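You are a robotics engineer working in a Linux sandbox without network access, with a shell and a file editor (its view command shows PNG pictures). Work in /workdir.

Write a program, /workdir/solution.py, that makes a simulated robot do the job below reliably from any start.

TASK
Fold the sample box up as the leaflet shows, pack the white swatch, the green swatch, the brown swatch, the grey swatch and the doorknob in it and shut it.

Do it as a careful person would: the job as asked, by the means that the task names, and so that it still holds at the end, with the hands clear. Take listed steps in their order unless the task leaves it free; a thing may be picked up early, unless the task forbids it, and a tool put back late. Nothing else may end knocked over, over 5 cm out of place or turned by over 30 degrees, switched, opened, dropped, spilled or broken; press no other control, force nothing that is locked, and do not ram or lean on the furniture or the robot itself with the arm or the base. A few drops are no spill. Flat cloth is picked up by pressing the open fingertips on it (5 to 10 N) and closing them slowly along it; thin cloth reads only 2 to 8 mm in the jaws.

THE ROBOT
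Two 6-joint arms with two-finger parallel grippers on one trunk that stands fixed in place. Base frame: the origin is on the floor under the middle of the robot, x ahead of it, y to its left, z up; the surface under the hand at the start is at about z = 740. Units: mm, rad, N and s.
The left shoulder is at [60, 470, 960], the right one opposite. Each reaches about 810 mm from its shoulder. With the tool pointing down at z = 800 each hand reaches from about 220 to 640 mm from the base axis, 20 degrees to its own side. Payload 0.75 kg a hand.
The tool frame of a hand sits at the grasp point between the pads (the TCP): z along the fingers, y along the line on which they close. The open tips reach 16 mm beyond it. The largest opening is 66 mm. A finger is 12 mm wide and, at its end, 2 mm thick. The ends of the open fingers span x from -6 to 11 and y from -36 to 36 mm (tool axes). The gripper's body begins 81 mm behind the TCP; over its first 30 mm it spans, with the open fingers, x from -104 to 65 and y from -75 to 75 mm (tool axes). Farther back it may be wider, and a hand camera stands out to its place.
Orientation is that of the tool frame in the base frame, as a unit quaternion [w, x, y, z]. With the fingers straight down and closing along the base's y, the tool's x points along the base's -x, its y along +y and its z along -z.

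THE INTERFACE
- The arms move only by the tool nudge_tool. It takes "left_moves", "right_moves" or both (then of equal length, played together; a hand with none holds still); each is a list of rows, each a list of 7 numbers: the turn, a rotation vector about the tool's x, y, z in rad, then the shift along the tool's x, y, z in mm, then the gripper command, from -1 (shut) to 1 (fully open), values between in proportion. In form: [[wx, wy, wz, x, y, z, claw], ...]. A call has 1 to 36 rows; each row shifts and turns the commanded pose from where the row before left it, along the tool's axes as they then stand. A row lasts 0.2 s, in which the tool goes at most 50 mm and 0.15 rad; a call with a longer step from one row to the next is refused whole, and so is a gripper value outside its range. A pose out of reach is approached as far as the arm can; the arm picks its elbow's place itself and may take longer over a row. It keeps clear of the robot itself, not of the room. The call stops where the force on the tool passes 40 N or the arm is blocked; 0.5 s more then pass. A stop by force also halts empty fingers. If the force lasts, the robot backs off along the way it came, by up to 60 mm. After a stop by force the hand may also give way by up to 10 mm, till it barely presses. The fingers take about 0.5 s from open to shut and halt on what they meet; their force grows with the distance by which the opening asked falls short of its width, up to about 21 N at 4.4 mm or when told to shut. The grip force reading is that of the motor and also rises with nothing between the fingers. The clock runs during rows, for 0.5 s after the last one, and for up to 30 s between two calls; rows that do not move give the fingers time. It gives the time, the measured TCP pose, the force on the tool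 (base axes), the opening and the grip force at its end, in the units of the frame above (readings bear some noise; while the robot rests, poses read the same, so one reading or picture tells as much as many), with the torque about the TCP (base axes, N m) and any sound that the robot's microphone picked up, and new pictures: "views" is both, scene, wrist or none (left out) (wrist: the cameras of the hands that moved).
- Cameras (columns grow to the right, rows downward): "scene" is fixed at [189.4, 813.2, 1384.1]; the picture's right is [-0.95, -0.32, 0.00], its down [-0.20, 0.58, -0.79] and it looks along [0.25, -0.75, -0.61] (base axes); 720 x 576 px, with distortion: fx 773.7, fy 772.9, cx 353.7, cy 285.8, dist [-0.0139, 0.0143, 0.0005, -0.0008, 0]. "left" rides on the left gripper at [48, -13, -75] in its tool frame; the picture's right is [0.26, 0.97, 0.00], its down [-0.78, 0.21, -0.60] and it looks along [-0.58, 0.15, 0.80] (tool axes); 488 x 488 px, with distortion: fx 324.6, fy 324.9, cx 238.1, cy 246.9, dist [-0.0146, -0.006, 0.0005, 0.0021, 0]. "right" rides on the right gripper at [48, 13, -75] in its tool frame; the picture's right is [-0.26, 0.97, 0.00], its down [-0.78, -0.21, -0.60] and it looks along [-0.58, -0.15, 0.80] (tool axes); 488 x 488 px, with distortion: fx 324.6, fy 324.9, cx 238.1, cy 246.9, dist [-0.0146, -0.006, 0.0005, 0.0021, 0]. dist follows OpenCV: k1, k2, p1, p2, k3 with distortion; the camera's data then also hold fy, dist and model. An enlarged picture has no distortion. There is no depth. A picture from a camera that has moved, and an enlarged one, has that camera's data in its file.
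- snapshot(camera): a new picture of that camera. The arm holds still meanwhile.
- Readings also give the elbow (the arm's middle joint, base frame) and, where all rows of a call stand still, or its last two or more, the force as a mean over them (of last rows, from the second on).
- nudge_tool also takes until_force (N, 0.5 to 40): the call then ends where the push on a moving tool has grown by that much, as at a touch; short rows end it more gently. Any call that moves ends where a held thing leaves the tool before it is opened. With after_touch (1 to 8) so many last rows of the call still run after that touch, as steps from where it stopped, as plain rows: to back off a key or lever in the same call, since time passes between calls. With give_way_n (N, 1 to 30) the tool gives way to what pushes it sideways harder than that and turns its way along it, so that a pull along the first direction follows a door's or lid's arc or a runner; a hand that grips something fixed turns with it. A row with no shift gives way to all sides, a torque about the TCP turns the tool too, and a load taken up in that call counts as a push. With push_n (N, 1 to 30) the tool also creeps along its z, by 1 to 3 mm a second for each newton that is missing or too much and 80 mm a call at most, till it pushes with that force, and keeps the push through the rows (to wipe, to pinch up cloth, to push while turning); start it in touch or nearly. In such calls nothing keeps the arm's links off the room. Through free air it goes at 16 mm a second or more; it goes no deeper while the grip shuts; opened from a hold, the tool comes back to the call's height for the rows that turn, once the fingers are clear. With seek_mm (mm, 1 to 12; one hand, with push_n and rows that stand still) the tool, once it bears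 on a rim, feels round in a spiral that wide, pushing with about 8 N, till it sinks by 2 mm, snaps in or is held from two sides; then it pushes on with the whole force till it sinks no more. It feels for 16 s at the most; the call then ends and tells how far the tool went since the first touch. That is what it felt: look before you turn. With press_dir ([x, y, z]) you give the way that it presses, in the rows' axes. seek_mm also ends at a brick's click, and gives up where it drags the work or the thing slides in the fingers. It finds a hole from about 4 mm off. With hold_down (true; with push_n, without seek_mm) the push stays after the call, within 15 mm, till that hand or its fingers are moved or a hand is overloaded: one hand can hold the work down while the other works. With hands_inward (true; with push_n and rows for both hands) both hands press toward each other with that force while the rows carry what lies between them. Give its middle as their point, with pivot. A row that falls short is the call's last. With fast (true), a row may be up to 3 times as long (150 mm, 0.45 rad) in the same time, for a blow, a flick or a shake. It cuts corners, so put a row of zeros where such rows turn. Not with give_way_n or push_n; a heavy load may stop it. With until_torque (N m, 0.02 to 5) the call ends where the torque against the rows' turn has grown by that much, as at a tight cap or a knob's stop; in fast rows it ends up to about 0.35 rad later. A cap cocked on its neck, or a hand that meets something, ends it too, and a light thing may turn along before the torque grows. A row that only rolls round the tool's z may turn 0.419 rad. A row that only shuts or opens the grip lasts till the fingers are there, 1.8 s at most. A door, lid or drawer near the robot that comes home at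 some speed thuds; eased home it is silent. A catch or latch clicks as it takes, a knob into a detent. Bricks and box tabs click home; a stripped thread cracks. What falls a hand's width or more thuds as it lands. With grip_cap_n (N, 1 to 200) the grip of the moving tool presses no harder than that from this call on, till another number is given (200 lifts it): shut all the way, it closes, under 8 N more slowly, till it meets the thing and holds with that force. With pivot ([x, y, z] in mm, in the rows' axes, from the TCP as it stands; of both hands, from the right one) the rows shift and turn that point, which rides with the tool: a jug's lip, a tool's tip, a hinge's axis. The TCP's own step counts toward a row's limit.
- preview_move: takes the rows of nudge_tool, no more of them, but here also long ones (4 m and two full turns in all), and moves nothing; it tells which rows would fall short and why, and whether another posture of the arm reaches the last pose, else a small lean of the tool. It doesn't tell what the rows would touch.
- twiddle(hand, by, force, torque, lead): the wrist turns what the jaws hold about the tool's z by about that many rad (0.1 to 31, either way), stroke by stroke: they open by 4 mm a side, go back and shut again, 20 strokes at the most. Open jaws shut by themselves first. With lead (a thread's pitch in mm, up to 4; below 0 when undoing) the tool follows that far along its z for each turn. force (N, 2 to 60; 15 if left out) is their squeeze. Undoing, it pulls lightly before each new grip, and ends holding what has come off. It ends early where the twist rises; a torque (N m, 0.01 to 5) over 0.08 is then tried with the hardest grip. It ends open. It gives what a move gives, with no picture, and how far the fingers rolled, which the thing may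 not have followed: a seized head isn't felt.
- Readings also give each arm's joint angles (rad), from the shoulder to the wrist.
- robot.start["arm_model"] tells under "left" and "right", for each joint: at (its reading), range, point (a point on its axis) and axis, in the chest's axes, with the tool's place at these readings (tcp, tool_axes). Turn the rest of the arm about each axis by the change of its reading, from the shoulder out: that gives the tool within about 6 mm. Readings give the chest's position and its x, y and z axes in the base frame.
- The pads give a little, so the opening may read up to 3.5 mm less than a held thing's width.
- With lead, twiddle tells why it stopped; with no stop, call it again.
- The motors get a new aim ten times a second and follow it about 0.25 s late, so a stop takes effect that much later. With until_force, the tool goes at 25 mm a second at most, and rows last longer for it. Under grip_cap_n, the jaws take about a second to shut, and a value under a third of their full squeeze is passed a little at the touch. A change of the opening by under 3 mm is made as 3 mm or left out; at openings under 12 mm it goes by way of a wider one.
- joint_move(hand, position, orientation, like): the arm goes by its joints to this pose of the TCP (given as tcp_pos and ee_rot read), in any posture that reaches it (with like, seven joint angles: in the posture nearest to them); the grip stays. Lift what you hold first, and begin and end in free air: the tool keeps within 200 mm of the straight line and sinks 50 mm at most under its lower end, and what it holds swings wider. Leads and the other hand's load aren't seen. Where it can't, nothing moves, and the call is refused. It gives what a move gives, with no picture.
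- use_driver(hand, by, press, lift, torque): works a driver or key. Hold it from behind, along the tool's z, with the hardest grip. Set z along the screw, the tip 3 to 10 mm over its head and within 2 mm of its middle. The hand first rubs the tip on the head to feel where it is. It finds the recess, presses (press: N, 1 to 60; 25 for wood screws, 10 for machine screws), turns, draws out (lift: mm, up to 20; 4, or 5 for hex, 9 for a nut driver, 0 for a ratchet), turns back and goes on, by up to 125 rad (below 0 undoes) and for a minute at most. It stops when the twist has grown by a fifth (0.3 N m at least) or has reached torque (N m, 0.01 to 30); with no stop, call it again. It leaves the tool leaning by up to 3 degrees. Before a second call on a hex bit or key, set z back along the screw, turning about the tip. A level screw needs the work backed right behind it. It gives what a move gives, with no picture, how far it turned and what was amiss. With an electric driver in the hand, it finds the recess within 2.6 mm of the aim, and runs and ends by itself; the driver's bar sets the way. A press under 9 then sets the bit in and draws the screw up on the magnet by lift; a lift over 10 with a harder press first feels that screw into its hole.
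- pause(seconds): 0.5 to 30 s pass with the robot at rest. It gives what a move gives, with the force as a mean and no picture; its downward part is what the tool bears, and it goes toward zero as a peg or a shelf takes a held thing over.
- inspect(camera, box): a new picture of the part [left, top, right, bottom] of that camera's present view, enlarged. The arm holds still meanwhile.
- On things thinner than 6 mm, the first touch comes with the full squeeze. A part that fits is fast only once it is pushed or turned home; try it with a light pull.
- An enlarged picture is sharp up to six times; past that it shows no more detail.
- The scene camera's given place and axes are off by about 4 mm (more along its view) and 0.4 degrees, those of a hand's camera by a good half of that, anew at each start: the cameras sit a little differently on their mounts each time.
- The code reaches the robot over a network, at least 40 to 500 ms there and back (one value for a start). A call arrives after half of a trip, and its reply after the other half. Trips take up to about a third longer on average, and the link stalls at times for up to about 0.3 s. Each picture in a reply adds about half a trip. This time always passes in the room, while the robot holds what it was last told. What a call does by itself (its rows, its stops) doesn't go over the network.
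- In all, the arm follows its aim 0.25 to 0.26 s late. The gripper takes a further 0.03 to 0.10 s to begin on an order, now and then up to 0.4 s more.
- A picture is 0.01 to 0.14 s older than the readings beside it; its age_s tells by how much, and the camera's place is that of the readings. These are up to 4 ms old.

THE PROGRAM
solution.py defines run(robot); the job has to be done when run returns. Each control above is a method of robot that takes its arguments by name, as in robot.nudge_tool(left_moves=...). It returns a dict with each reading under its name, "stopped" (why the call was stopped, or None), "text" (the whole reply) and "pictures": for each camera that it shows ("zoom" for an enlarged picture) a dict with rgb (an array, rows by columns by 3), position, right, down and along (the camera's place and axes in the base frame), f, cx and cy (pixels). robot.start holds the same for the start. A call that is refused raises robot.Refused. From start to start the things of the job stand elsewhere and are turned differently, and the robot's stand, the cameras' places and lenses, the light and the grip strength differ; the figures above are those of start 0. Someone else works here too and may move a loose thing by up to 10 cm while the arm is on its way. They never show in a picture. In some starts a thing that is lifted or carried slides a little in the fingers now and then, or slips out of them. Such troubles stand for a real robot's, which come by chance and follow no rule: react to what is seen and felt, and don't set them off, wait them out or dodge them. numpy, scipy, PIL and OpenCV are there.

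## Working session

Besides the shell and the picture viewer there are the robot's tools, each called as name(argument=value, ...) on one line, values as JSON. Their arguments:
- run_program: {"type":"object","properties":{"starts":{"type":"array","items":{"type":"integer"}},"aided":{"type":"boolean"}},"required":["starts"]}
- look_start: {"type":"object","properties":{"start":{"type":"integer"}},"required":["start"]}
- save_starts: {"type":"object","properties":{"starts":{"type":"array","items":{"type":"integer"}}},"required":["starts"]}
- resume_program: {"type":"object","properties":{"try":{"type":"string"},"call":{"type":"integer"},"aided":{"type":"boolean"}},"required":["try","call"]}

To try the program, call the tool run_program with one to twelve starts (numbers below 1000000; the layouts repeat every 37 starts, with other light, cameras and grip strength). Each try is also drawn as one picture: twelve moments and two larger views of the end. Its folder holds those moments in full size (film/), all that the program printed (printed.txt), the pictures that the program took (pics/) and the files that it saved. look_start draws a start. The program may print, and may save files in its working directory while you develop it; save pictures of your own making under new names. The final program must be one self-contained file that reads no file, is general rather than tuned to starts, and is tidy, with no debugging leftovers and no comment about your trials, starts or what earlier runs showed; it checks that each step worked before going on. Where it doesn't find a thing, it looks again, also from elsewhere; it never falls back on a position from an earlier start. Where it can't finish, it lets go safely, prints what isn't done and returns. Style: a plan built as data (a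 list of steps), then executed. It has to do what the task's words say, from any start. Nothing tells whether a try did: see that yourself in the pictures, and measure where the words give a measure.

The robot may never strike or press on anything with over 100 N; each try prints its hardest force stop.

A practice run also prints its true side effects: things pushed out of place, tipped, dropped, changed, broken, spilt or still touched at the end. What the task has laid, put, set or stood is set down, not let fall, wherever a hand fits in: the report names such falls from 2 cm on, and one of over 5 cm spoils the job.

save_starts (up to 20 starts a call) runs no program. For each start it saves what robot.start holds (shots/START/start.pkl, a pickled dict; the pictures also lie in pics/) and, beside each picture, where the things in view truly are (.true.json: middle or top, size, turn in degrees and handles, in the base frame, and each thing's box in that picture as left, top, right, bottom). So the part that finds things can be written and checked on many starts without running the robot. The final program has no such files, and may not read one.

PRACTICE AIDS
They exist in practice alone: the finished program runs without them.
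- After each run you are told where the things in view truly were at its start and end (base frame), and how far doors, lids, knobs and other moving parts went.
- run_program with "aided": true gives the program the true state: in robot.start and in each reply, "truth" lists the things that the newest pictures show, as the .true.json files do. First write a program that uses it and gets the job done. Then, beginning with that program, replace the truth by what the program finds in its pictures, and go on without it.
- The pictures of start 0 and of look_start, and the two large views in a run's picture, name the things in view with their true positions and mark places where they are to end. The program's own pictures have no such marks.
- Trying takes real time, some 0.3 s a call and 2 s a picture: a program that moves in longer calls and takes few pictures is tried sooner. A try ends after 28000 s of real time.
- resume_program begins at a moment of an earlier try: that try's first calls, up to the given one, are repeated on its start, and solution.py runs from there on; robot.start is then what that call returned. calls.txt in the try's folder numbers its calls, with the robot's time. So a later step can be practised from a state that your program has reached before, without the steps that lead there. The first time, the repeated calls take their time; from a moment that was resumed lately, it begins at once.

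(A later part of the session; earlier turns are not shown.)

View /tmp/a.png

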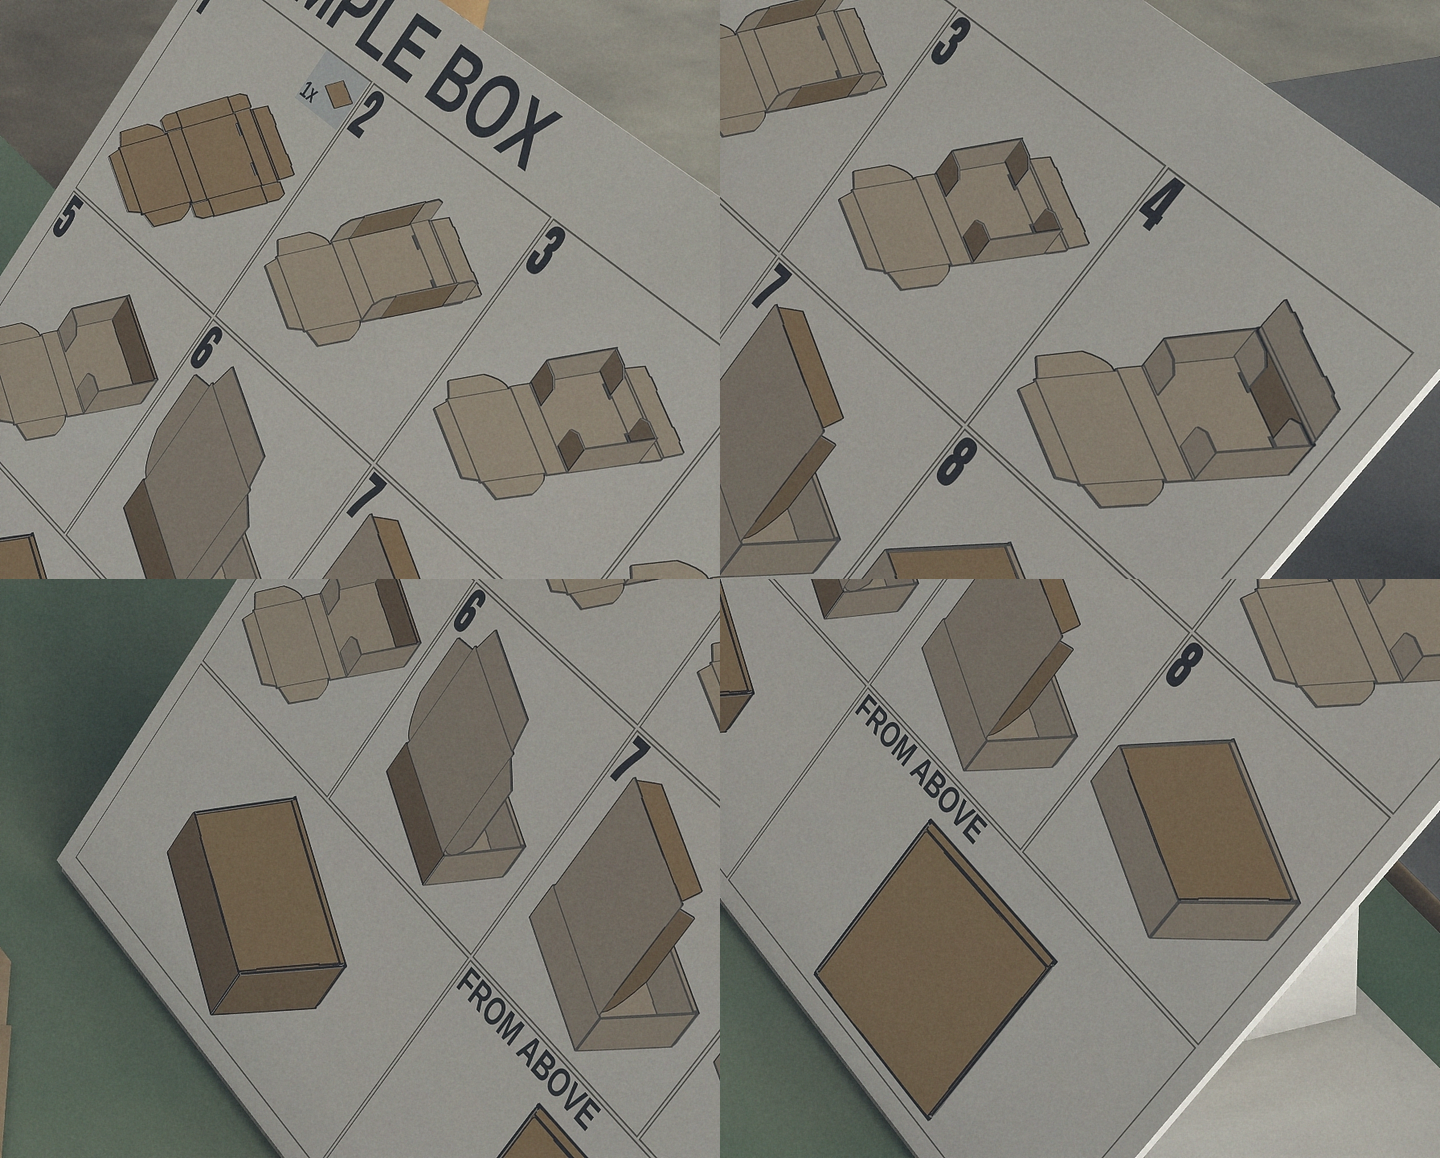

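View /workdir/runs/003_start4/pics/006_zoom.png

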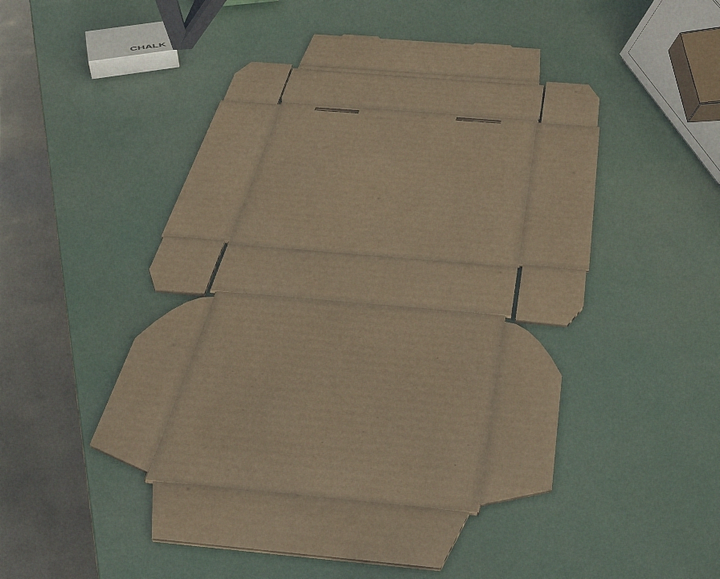

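```bash
cd /workdir; cat > geo.py <<'E'
import json,numpy as np,collections
acc=collections.defaultdict(list)
for s in range(37):
    T={}
    for c in ['scene','left','right']:
        for t in json.load(open(f'shots/{s}/pics/000_{c}.true.json'))['things']:
            T.setdefault(t['name'],t)
    b=T['sample box']; a=np.radians(b['yaw']-180)
    if 'sample box lid' in T and 'sample box inner wall' in T:
        d=np.array(T['sample box inner wall']['centre'])-np.array(T['sample box lid']['centre']); a=np.arctan2(d[1],d[0])-np.pi/2
    R=np.array([[np.cos(a),np.sin(a),0],[-np.sin(a),np.cos(a),0],[0,0,1]])
    o=np.array(b['centre'])*[1,1,0]
    for n,t in T.items():
        if n.startswith('sample'):
            for k in ('centre','pivot','top'):
                if k in t: acc[n,k].append(R@(np.array(t[k])-o))
            if 'handles' in t: acc[n,'handle'].append(R@(np.array(t['handles'][0])-o))
            if 'axis' in t: acc[n,'axis'].append(R@np.array(t['axis']))
for k in sorted(acc): print(k,len(acc[k]),np.mean(acc[k],0).round(2),np.std(acc[k],0).round(2))
E
python3 geo.py
cat > rect.py <<'E'
import json,cv2,numpy as np
c=json.load(open('runs/003_start4/pics/006_zoom.json')); im=cv2.imread('runs/003_start4/pics/006_zoom.png')
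a=np.radians(157-180); S=2.5
u,v=np.meshgrid(np.arange(-180,180,1/S),np.arange(220,-380,-1/S))
P=np.stack([484+u*np.cos(a)-v*np.sin(a),71+u*np.sin(a)+v*np.cos(a),743+0*u],-1)-c['position']
z=P@c['along']; x=P@c['right']/z*c['f']+c['cx']; y=P@c['down']/z*c['f']+c['cy']
o=cv2.remap(im,x.astype('f4'),y.astype('f4'),cv2.INTER_CUBIC)
o=cv2.convertScaleAbs(o,alpha=2.2,beta=-90)
cv2.imwrite('/tmp/a.png',o)
E
python3 rect.py
```

```text
('sample box', 'centre') 37 [  0.     0.   741.03] [0.   0.   0.16]
('sample box back wall', 'axis') 35 [-1. -0.  0.] [0. 0. 0.]
('sample box back wall', 'centre') 35 [ 1.3000e-01 -1.1722e+02  7.4100e+02] [0.45 0.33 0.  ]
('sample box back wall', 'pivot') 35 [ 3.000e-02 -9.145e+01  7.410e+02] [0.46 0.38 0.  ]
('sample box front wall', 'axis') 34 [ 1. -0.  0.] [0. 0. 0.]
('sample box front wall', 'centre') 34 [-1.0000e-01  1.1748e+02  7.4100e+02] [0.55 0.36 0.  ]
('sample box front wall', 'pivot') 34 [-4.0000e-02  9.1600e+01  7.4103e+02] [0.56 0.46 0.17]
('sample box inner wall', 'axis') 35 [ 1. -0.  0.] [0. 0. 0.]
('sample box inner wall', 'centre') 35 [-1.0000e-01  1.7456e+02  7.4100e+02] [0.59 0.4  0.  ]
('sample box inner wall', 'handle') 35 [-9.0000e-02  1.9175e+02  7.4100e+02] [0.59 0.43 0.  ]
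('sample box inner wall', 'pivot') 35 [-1.1000e-01  1.4952e+02  7.4100e+02] [0.55 0.42 0.  ]
('sample box inside', 'top') 37 [-7.00e-02 -1.57e+00  7.43e+02] [0.37 0.52 0.  ]
('sample box left back ear', 'axis') 8 [-1. -0.  0.] [0.   0.01 0.  ]
('sample box left back ear', 'centre') 8 [ 132.21 -116.53  741.  ] [0.43 0.42 0.  ]
('sample box left back ear', 'handle') 8 [ 121.9  -138.56  741.  ] [0.62 0.37 0.  ]
('sample box left back ear', 'pivot') 8 [132.94 -88.04 741.  ] [0.45 0.46 0.  ]
('sample box left front ear', 'axis') 12 [ 1. -0.  0.] [0. 0. 0.]
('sample box left front ear', 'centre') 12 [131.86 117.76 741.08] [0.49 0.72 0.28]
('sample box left front ear', 'handle') 12 [121.66 140.23 741.08] [0.68 0.51 0.28]
('sample box left front ear', 'pivot') 12 [132.57  88.53 741.08] [0.55 0.71 0.28]
('sample box left lid wing', 'axis') 5 [ 0. -1.  0.] [0.01 0.   0.  ]
('sample box left lid wing', 'centre') 5 [ 122.43 -232.31  741.  ] [0.98 0.37 0.  ]
('sample box left lid wing', 'handle') 5 [ 137.36 -244.39  741.  ] [0.88 0.35 0.  ]
('sample box left lid wing', 'pivot') 5 [ 102.37 -229.09  741.  ] [0.78 0.22 0.  ]
('sample box left side', 'axis') 6 [-0. -1.  0.] [0.01 0.   0.  ]
('sample box left side', 'centre') 6 [1.3196e+02 1.8000e-01 7.4117e+02] [0.2  1.18 0.37]
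('sample box left side', 'pivot') 6 [1.0636e+02 3.8000e-01 7.4117e+02] [0.4  0.67 0.37]
('sample box lid', 'axis') 32 [-1. -0.  0.] [0. 0. 0.]
('sample box lid', 'centre') 32 [ 3.000e-02 -2.292e+02  7.410e+02] [0.54 0.42 0.  ]
('sample box lid', 'pivot') 32 [ 1.0000e-01 -1.4257e+02  7.4100e+02] [0.43 0.43 0.  ]
('sample box lid flap', 'axis') 6 [-1. -0.  0.] [0. 0. 0.]
('sample box lid flap', 'centre') 6 [-2.9000e-01 -3.3651e+02  7.4100e+02] [0.4  0.38 0.  ]
('sample box lid flap', 'handle') 6 [-2.4000e-01 -3.5038e+02  7.4100e+02] [0.43 0.24 0.  ]
('sample box lid flap', 'pivot') 6 [-2.0000e-01 -3.1527e+02  7.4100e+02] [0.45 0.2  0.  ]
('sample box right back ear', 'axis') 33 [-1.  0.  0.] [0. 0. 0.]
('sample box right back ear', 'centre') 33 [-131.95 -116.83  741.03] [0.53 0.51 0.17]
('sample box right back ear', 'handle') 33 [-127.69 -138.72  741.03] [0.54 0.51 0.17]
('sample box right back ear', 'pivot') 33 [-132.75  -88.28  741.03] [0.4  0.56 0.17]
('sample box right front ear', 'axis') 26 [ 1. -0.  0.] [0. 0. 0.]
('sample box right front ear', 'centre') 26 [-132.07  117.3   741.04] [0.58 0.56 0.19]
('sample box right front ear', 'handle') 26 [-127.78  140.11  741.04] [0.71 0.6  0.19]
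('sample box right front ear', 'pivot') 26 [-132.82   88.1   741.  ] [0.53 0.62 0.  ]
('sample box right lid wing', 'axis') 33 [0. 1. 0.] [0. 0. 0.]
('sample box right lid wing', 'centre') 33 [-121.82 -232.54  741.  ] [0.71 0.41 0.  ]
('sample box right lid wing', 'handle') 33 [-136.83 -244.29  741.  ] [0.71 0.4  0.  ]
('sample box right lid wing', 'pivot') 33 [-101.92 -229.31  741.  ] [0.68 0.43 0.  ]
('sample box right side', 'axis') 32 [-0.  1.  0.] [0. 0. 0.]
('sample box right side', 'centre') 32 [-1.3220e+02 -1.0000e-02  7.4103e+02] [0.41 0.54 0.17]
('sample box right side', 'pivot') 32 [-1.0652e+02 -4.0000e-02  7.4103e+02] [0.41 0.5  0.17]
('sample box wall top', 'axis') 36 [1. 0. 0.] [0. 0. 0.]
('sample box wall top', 'centre') 36 [-1.6000e-01  1.4619e+02  7.4100e+02] [0.55 0.38 0.  ]
('sample box wall top', 'pivot') 36 [-1.4000e-01  1.4278e+02  7.4100e+02] [0.57 0.43 0.  ]
```

View /tmp/a.png

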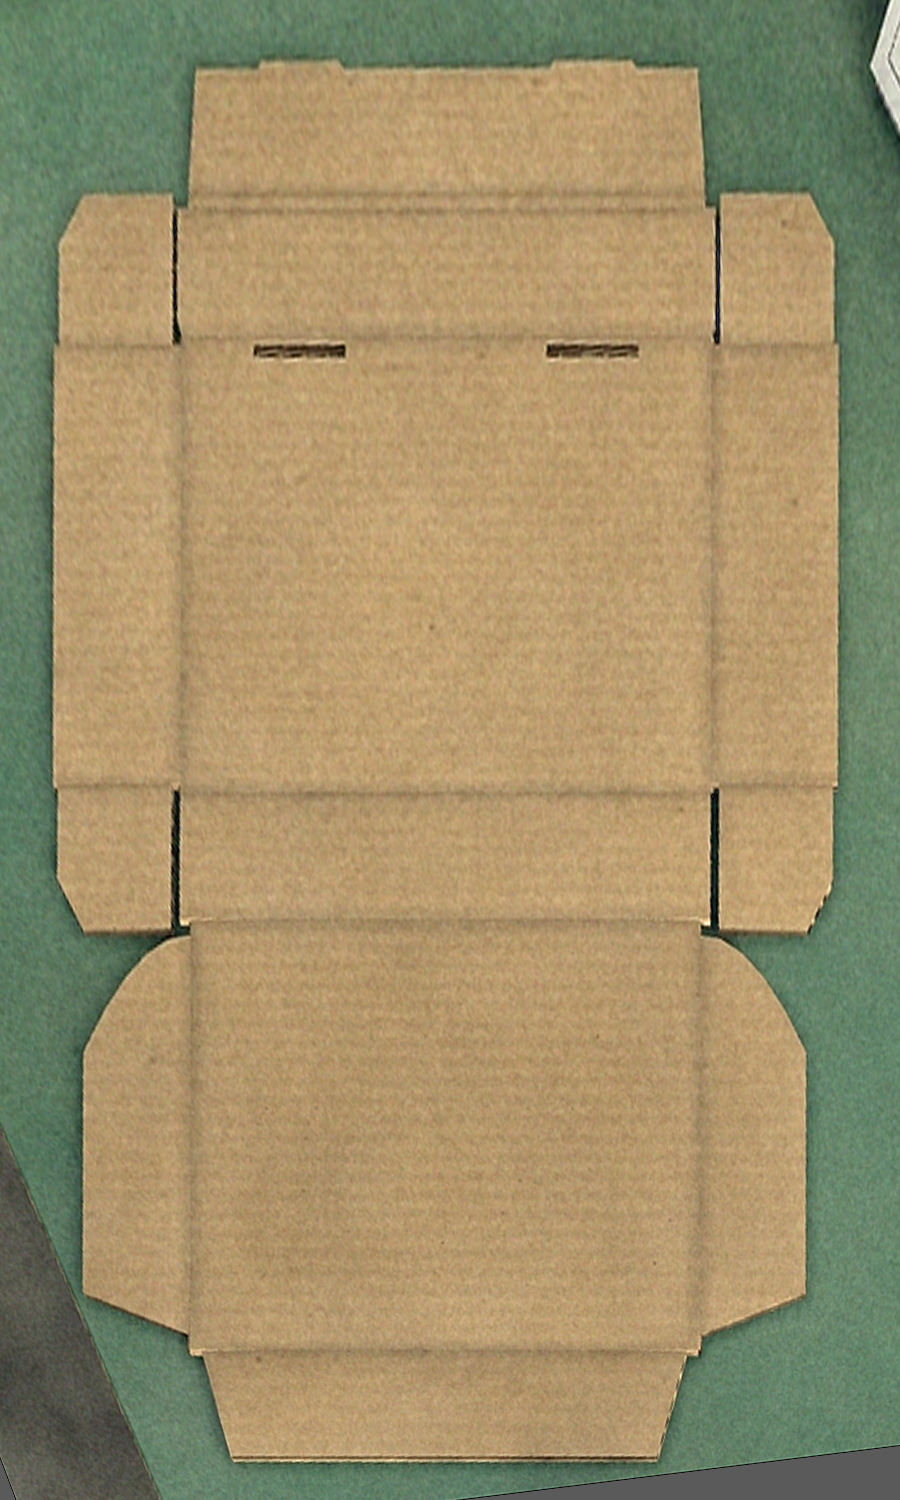

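```bash
cd /workdir; python3 -c "
import cv2,numpy as np
ims=[cv2.resize(cv2.imread(f'shots/{s}/pics/000_scene.png'),(300,240),interpolation=cv2.INTER_AREA) for s in range(9,39)]
for i,m in enumerate(ims): cv2.putText(m,str(i+9),(3,18),0,0.6,(0,255,255),2)
cv2.imwrite(f'/tmp/a.png',np.vstack([np.hstack(ims[i*6:i*6+6]) for i in range(5)]))
import pickle
for s in range(0,40,3):
    d=pickle.load(open(f'shots/{s}/start.pkl','rb')); p=d['pictures']
    print(s,p['scene']['position'],p['scene']['f'],p['scene']['rgb'].shape,p['left']['f'],p['left']['rgb'].shape,d['arm_model']['left']['point'][1],d['arm_model']['right']['point'][1],d['chest position'],d['left_tcp_pos'],d['right_tcp_pos'])
"
```

```text
0 [ 189.4  813.2 1384.1] 773.7 (576, 720, 3) 324.6 (488, 488, 3) [60.0, 470.0, 0.0] [60.0, -470.0, 0.0] [0.0, -0.1, 960.0] [317.4, 156.3, 1019.8] [338.2, -99.0, 1015.4]
3 [-145.  -935.4 1810.5] 773.7 (576, 720, 3) 324.6 (488, 488, 3) [60.0, 470.0, 0.0] [60.0, -470.0, 0.0] [0.1, 0.1, 959.8] [277.0, 84.5, 1057.1] [329.3, -127.9, 1055.9]
6 [ 301.6 -573.6 1574.5] 528.4 (576, 720, 3) 324.6 (488, 488, 3) [60.0, 470.0, 0.0] [60.0, -470.0, 0.0] [0.0, 0.1, 960.0] [432.9, 293.9, 1023.5] [345.5, -65.4, 994.4]
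9 [-164.3  436.5 1602.5] 700.8 (576, 720, 3) 324.6 (488, 488, 3) [60.0, 470.0, 0.0] [60.0, -470.0, 0.0] [0.1, 0.0, 960.2] [372.6, 255.9, 982.4] [339.4, -94.3, 1006.9]
12 [ 173.7 1116.4 1612.4] 773.7 (576, 720, 3) 324.6 (488, 488, 3) [60.0, 470.0, 0.0] [60.0, -470.0, 0.0] [-0.1, -0.0, 959.8] [383.6, 241.7, 1003.5] [335.0, -108.7, 1005.7]
15 [ -240.6 -1028.   2078.3] 773.7 (576, 720, 3) 324.6 (488, 488, 3) [60.0, 470.0, 0.0] [60.0, -470.0, 0.0] [0.0, -0.1, 959.9] [370.7, 266.4, 992.3] [346.7, -58.7, 983.9]
18 [ 164.1 -527.5 1650.7] 506.7 (576, 720, 3) 324.6 (488, 488, 3) [60.0, 470.0, 0.0] [60.0, -470.0, 0.0] [-0.2, 0.0, 960.1] [345.0, 443.5, 1014.7] [286.5, 0.6, 941.4]
21 [  -39.7 -1020.9  1671.8] 773.7 (576, 720, 3) 324.6 (488, 488, 3) [60.0, 470.0, 0.0] [60.0, -470.0, 0.0] [-0.0, -0.1, 960.2] [354.4, 222.1, 978.3] [348.7, -41.8, 1008.1]
24 [  72.5 1189.4 1624.1] 773.7 (576, 720, 3) 324.6 (488, 488, 3) [60.0, 470.0, 0.0] [60.0, -470.0, 0.0] [-0.1, -0.0, 960.1] [399.1, 283.8, 1018.4] [283.2, -48.6, 943.9]
27 [-539.5 -848.  2116.8] 773.7 (576, 720, 3) 324.6 (488, 488, 3) [60.0, 470.0, 0.0] [60.0, -470.0, 0.0] [0.0, -0.0, 959.9] [397.9, 277.2, 1020.0] [325.2, -136.1, 1014.5]
30 [ 136.5  794.4 1688.6] 773.7 (576, 720, 3) 324.6 (488, 488, 3) [60.0, 470.0, 0.0] [60.0, -470.0, 0.0] [-0.0, -0.0, 959.9] [331.1, 709.0, 989.8] [320.0, -149.1, 1021.7]
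33 [ 113.3 -834.5 1475.5] 662.5 (576, 720, 3) 324.6 (488, 488, 3) [60.0, 470.0, 0.0] [60.0, -470.0, 0.0] [-0.0, 0.0, 960.1] [377.2, 242.0, 1050.4] [274.7, -88.5, 1069.5]
36 [  40.9 -452.6 1684.1] 533.7 (576, 720, 3) 324.6 (488, 488, 3) [60.0, 470.0, 0.0] [60.0, -470.0, 0.0] [-0.0, 0.1, 960.0] [377.6, 178.1, 974.3] [275.9, -85.7, 1052.7]
39 [ 119.9 1057.6 1574.1] 773.7 (576, 720, 3) 324.6 (488, 488, 3) [60.0, 470.0, 0.0] [60.0, -470.0, 0.0] [-0.1, 0.0, 960.0] [374.8, 183.4, 968.7] [335.1, -108.6, 983.7]
```

View /tmp/a.png

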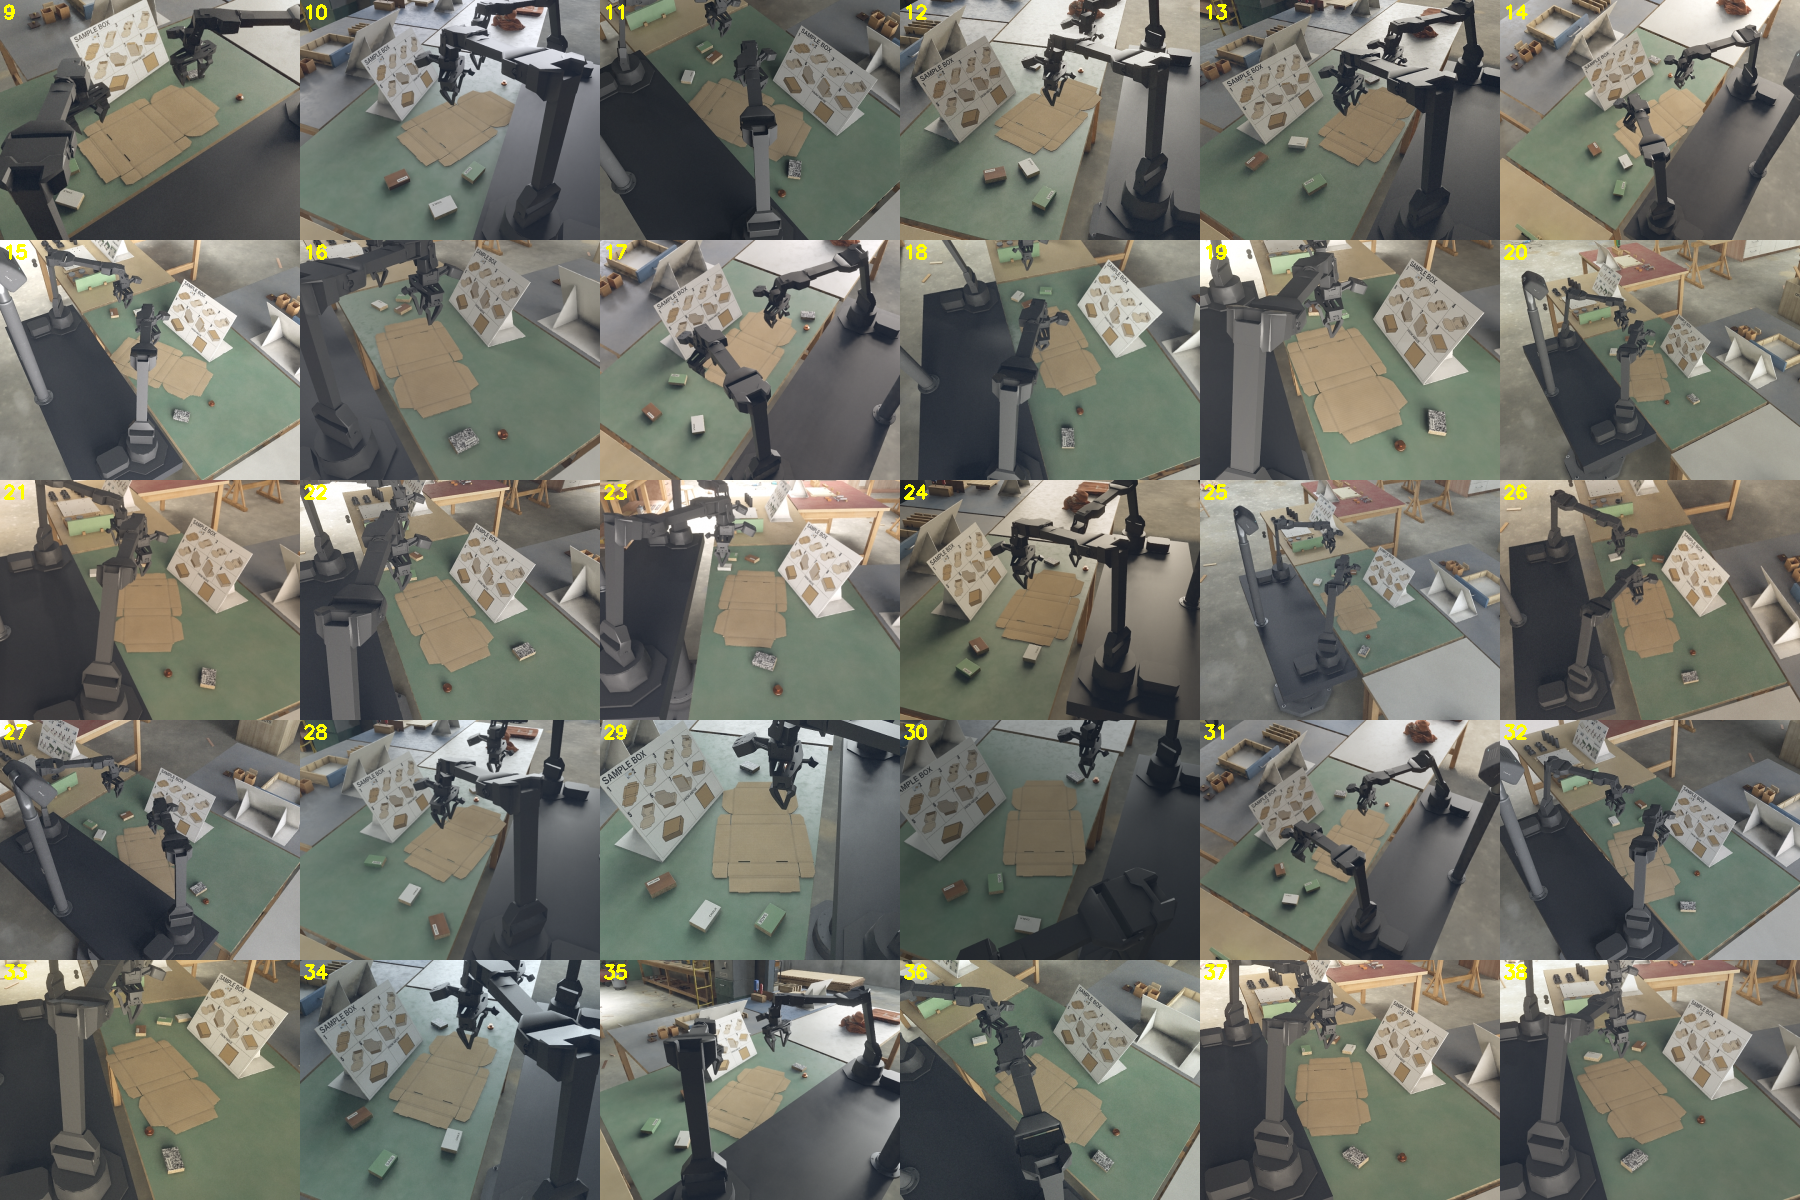

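```bash
cd /workdir
cat > solution.py <<'E'
import numpy as np, cv2, os, sys, time
def show(r,h='left'):
    print(r['clock'],r[h+'_tcp_pos'],r[h+'_ee_rot'],r[h+'_ft_force'],r[h+'_joint angles'],r[h+'_width'],r['stopped'])
def run(robot):
    print(os.getcwd(), os.path.exists('/workdir/geo.py'))
    show(robot.start)
    z=[0,0,0,0,0,0,1]
    for k in range(3):
        r=robot.nudge_tool(left_moves=[z]); show(r)
    print(r['text']); print(list(r))
    for k in range(2):
        r=robot.nudge_tool(left_moves=[[0,0,0,0,0,25,1]]*4); show(r)
        r=robot.nudge_tool(left_moves=[z]); show(r)
        r=robot.nudge_tool(left_moves=[[0,0,0,0,0,-25,1]]*4); show(r)
        r=robot.nudge_tool(left_moves=[z]); show(r)
    for k in range(8):
        r=robot.nudge_tool(left_moves=[[0,0,0,0,0,2,1]]); show(r)
    for k in range(8):
        r=robot.nudge_tool(left_moves=[[0,0,0,0,2,0,1]]); show(r)
    for k in range(8):
        r=robot.nudge_tool(left_moves=[[0,0,0,0,-2,0,1]]); show(r)
    r=robot.preview_move(left_moves=[[0,0,0,-400,-100,200,1]]); print(r)
    r=robot.nudge_tool(left_moves=[[0,0,0,0,0,10,1]]*30,until_force=5); show(r); print(r['text'])
    for k in range(3):
        r=robot.nudge_tool(left_moves=[z]); show(r)
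    for k in range(8):
        r=robot.nudge_tool(left_moves=[[0,0,0,0,0,3,1]]); show(r)
    for k in range(8):
        r=robot.nudge_tool(left_moves=[[0,0,0,0,0,-5,1]]); show(r)
E
```

```text
(no output)
```

run_program(starts=[0])

```text
start 0: the program ran to its end; ended at 60 s after 56 calls; force stops 1, the hardest at 40 N; side effects: none; picture: runs/004_start0/film.png
truly, at the start (base frame, mm): sample box middle [403.0, 48.0, 741.0], turned 162.0 degrees; white swatch middle [587.0, 275.0, 749.0], turned 50.0 degrees; sample box inside top [402.0, 47.0, 743.0], turned 162.0 degrees; green swatch middle [374.0, 354.0, 749.0], turned -99.0 degrees; brown swatch middle [550.0, 411.0, 749.0], turned 48.0 degrees; grey swatch middle [320.0, -428.0, 749.0], turned -66.0 degrees; doorknob middle [465.0, -490.0, 751.0], turned -36.0 degrees; sample box back wall middle [367.0, -63.0, 741.0], turned to -0.0 degrees (shut 90.0, open 0.0); sample box right front ear middle [313.0, 200.0, 741.0], turned to -0.0 degrees (shut 90.0, open 0.0); sample box lid middle [333.0, -170.0, 741.0], turned to 0.0 degrees (shut 90.0, open 0.0); sample box right side middle [277.0, 89.0, 741.0], turned to 0.0 degrees (shut 90.0, open 0.0); sample box right back ear middle [241.0, -23.0, 741.0], turned to 0.0 degrees (shut 90.0, open 0.0); sample box right lid wing middle [216.0, -136.0, 741.0], turned to 0.0 degrees (shut 90.0, open 0.0); sample box front wall middle [439.0, 160.0, 741.0], turned to -0.0 degrees (shut 90.0, open 0.0); sample box wall top middle [447.0, 187.0, 741.0], turned to -0.0 degrees (shut 90.0, open 0.0); sample box inner wall middle [456.0, 214.0, 741.0], turned to -0.0 degrees (shut 90.0, open 0.0)
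truly, at the end (base frame, mm): sample box middle [403.0, 48.0, 742.0], turned 162.0 degrees; white swatch middle [587.0, 275.0, 749.0], turned 50.0 degrees; sample box inside top [402.0, 47.0, 743.0], turned 162.0 degrees; green swatch middle [374.0, 354.0, 749.0], turned -99.0 degrees; brown swatch middle [550.0, 411.0, 749.0], turned 48.0 degrees; doorknob middle [465.0, -490.0, 751.0], turned -36.0 degrees; sample box right front ear middle [313.0, 200.0, 742.0], turned to 0.0 degrees (shut 90.0, open 0.0); sample box right side middle [277.0, 88.0, 742.0], turned to 0.0 degrees (shut 90.0, open 0.0); sample box front wall middle [439.0, 160.0, 742.0], turned to 0.0 degrees (shut 90.0, open 0.0); sample box wall top middle [447.0, 187.0, 742.0], turned to -0.0 degrees (shut 90.0, open 0.0); sample box inner wall middle [456.0, 214.0, 742.0], turned to -0.0 degrees (shut 90.0, open 0.0); sample box right back ear middle [242.0, -23.0, 742.0], turned to 0.0 degrees (shut 90.0, open 0.0); sample box back wall middle [367.0, -64.0, 742.0], turned to 0.0 degrees (shut 90.0, open 0.0); sample box left front ear middle [564.0, 120.0, 742.0], turned to 0.0 degrees (shut 90.0, open 0.0); sample box left side middle [529.0, 8.0, 741.0], turned to -0.0 degrees (shut 90.0, open 0.0); sample box lid middle [333.0, -170.0, 741.0], turned to -0.0 degrees (shut 90.0, open 0.0)
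truly, parts that move: sample box back wall turns from 90 (shut) to 0 (open) degrees: -0 at the start, -0 to -0 on the way, 0 at the end; sample box right front ear turns from 90 (shut) to 0 (open) degrees: -0 at the start, -0 to -0 on the way, 0 at the end; sample box lid turns from 90 (shut) to 0 (open) degrees: 0 at the start, 0 to 0 on the way, -0 at the end; sample box right side turns from 90 (shut) to 0 (open) degrees: 0 at the start, 0 to 0 on the way, 0 at the end; sample box right back ear turns from 90 (shut) to 0 (open) degrees: 0 at the start, 0 to 0 on the way, 0 at the end; sample box right lid wing turns from 90 (shut) to 0 (open) degrees: 0 at the start, 0 to 0 on the way, 0 at the end; sample box front wall turns from 90 (shut) to 0 (open) degrees: -0 at the start, -0 to -0 on the way, 0 at the end; sample box wall top turns from 90 (shut) to 0 (open) degrees: -0 at the start, -0 to -0 on the way, -0 at the end
one
45.3 [317.5, 156.5, 759.7] [-0.002, 0.003, 1.0, 0.003] [0.1, 0.3, 0.1] [0.883, 0.553, 0.0, 1.862, -0.002, 0.733, 0.88] 66.0 None
46.2 [317.5, 156.5, 759.7] [-0.001, 0.003, 1.0, 0.003] [-0.2, 0.2, 0.9] [0.883, 0.553, 0.0, 1.862, -0.002, 0.733, 0.88] 66.0 None
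47.0 [317.8, 156.1, 759.7] [-0.001, 0.003, 1.0, 0.003] [-1.0, 1.5, 4.8] [0.883, 0.553, 0.0, 1.862, -0.003, 0.731, 0.88] 66.0 None
47.9 [317.8, 156.1, 759.7] [-0.001, 0.003, 1.0, 0.003] [-3.6, 4.4, 9.8] [0.885, 0.553, 0.0, 1.862, -0.003, 0.731, 0.88] 66.0 None
48.8 [317.9, 156.1, 759.6] [0.0, 0.003, 1.0, 0.003] [-5.2, 5.3, 17.4] [0.885, 0.553, 0.0, 1.862, -0.003, 0.73, 0.88] 66.0 None
49.6 [317.9, 156.1, 759.6] [0.0, 0.003, 1.0, 0.003] [-6.9, 7.8, 23.8] [0.885, 0.555, 0.0, 1.862, -0.003, 0.73, 0.88] 66.0 None
50.5 [318.0, 156.0, 759.5] [0.0, 0.003, 1.0, 0.003] [-8.0, 10.0, 29.5] [0.885, 0.555, 0.0, 1.862, -0.003, 0.73, 0.88] 66.0 None
51.3 [318.2, 155.9, 759.4] [0.0, 0.003, 1.0, 0.003] [-10.1, 11.2, 34.9] [0.885, 0.555, 0.0, 1.862, -0.005, 0.73, 0.88] 66.0 None
52.4 [318.0, 155.9, 759.6] [0.0, 0.003, 1.0, 0.004] [-1.3, 1.1, 1.5] [0.885, 0.555, 0.0, 1.862, -0.005, 0.731, 0.881] 66.0 stopped in row 1 (left hand): the force on the tool passed its limit at 40 N (the readings are from after the stop); the commanded pose is now the measured one
53.3 [318.0, 155.9, 759.6] [0.0, 0.003, 1.0, 0.004] [-4.3, 5.2, 3.9] [0.885, 0.555, 0.0, 1.861, -0.005, 0.731, 0.881] 66.0 None
54.1 [317.7, 156.3, 759.7] [-0.001, 0.003, 1.0, 0.005] [-1.2, -0.4, -1.5] [0.885, 0.555, 0.0, 1.861, -0.005, 0.735, 0.881] 66.0 None
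55.0 [317.0, 157.1, 761.0] [-0.004, 0.003, 1.0, 0.006] [2.7, -4.3, -5.4] [0.885, 0.552, 0.0, 1.861, -0.003, 0.744, 0.881] 66.0 None
55.8 [316.8, 157.2, 765.4] [-0.003, 0.003, 1.0, 0.007] [3.5, -4.2, -5.0] [0.885, 0.541, 0.0, 1.861, -0.003, 0.756, 0.881] 66.0 None
56.7 [316.9, 157.3, 770.3] [-0.003, 0.003, 1.0, 0.006] [2.3, -4.1, -5.4] [0.885, 0.529, 0.0, 1.861, -0.003, 0.766, 0.881] 66.0 None
57.6 [316.8, 157.5, 775.1] [-0.003, 0.003, 1.0, 0.007] [2.8, -3.8, -4.8] [0.885, 0.517, 0.0, 1.861, -0.003, 0.78, 0.881] 66.0 None
58.4 [316.6, 157.8, 780.2] [-0.003, 0.003, 1.0, 0.007] [2.7, -3.5, -5.6] [0.885, 0.503, 0.0, 1.861, -0.003, 0.792, 0.881] 66.0 None
59.3 [316.4, 158.2, 785.3] [-0.003, 0.003, 1.0, 0.007] [1.9, -2.8, -5.1] [0.885, 0.492, 0.0, 1.861, -0.003, 0.805, 0.881] 66.0 None
60.1 [315.5, 159.1, 789.2] [-0.005, 0.003, 1.0, 0.009] [0.9, -1.3, -5.5] [0.885, 0.482, 0.0, 1.861, -0.003, 0.82, 0.881] 66.0 None
```

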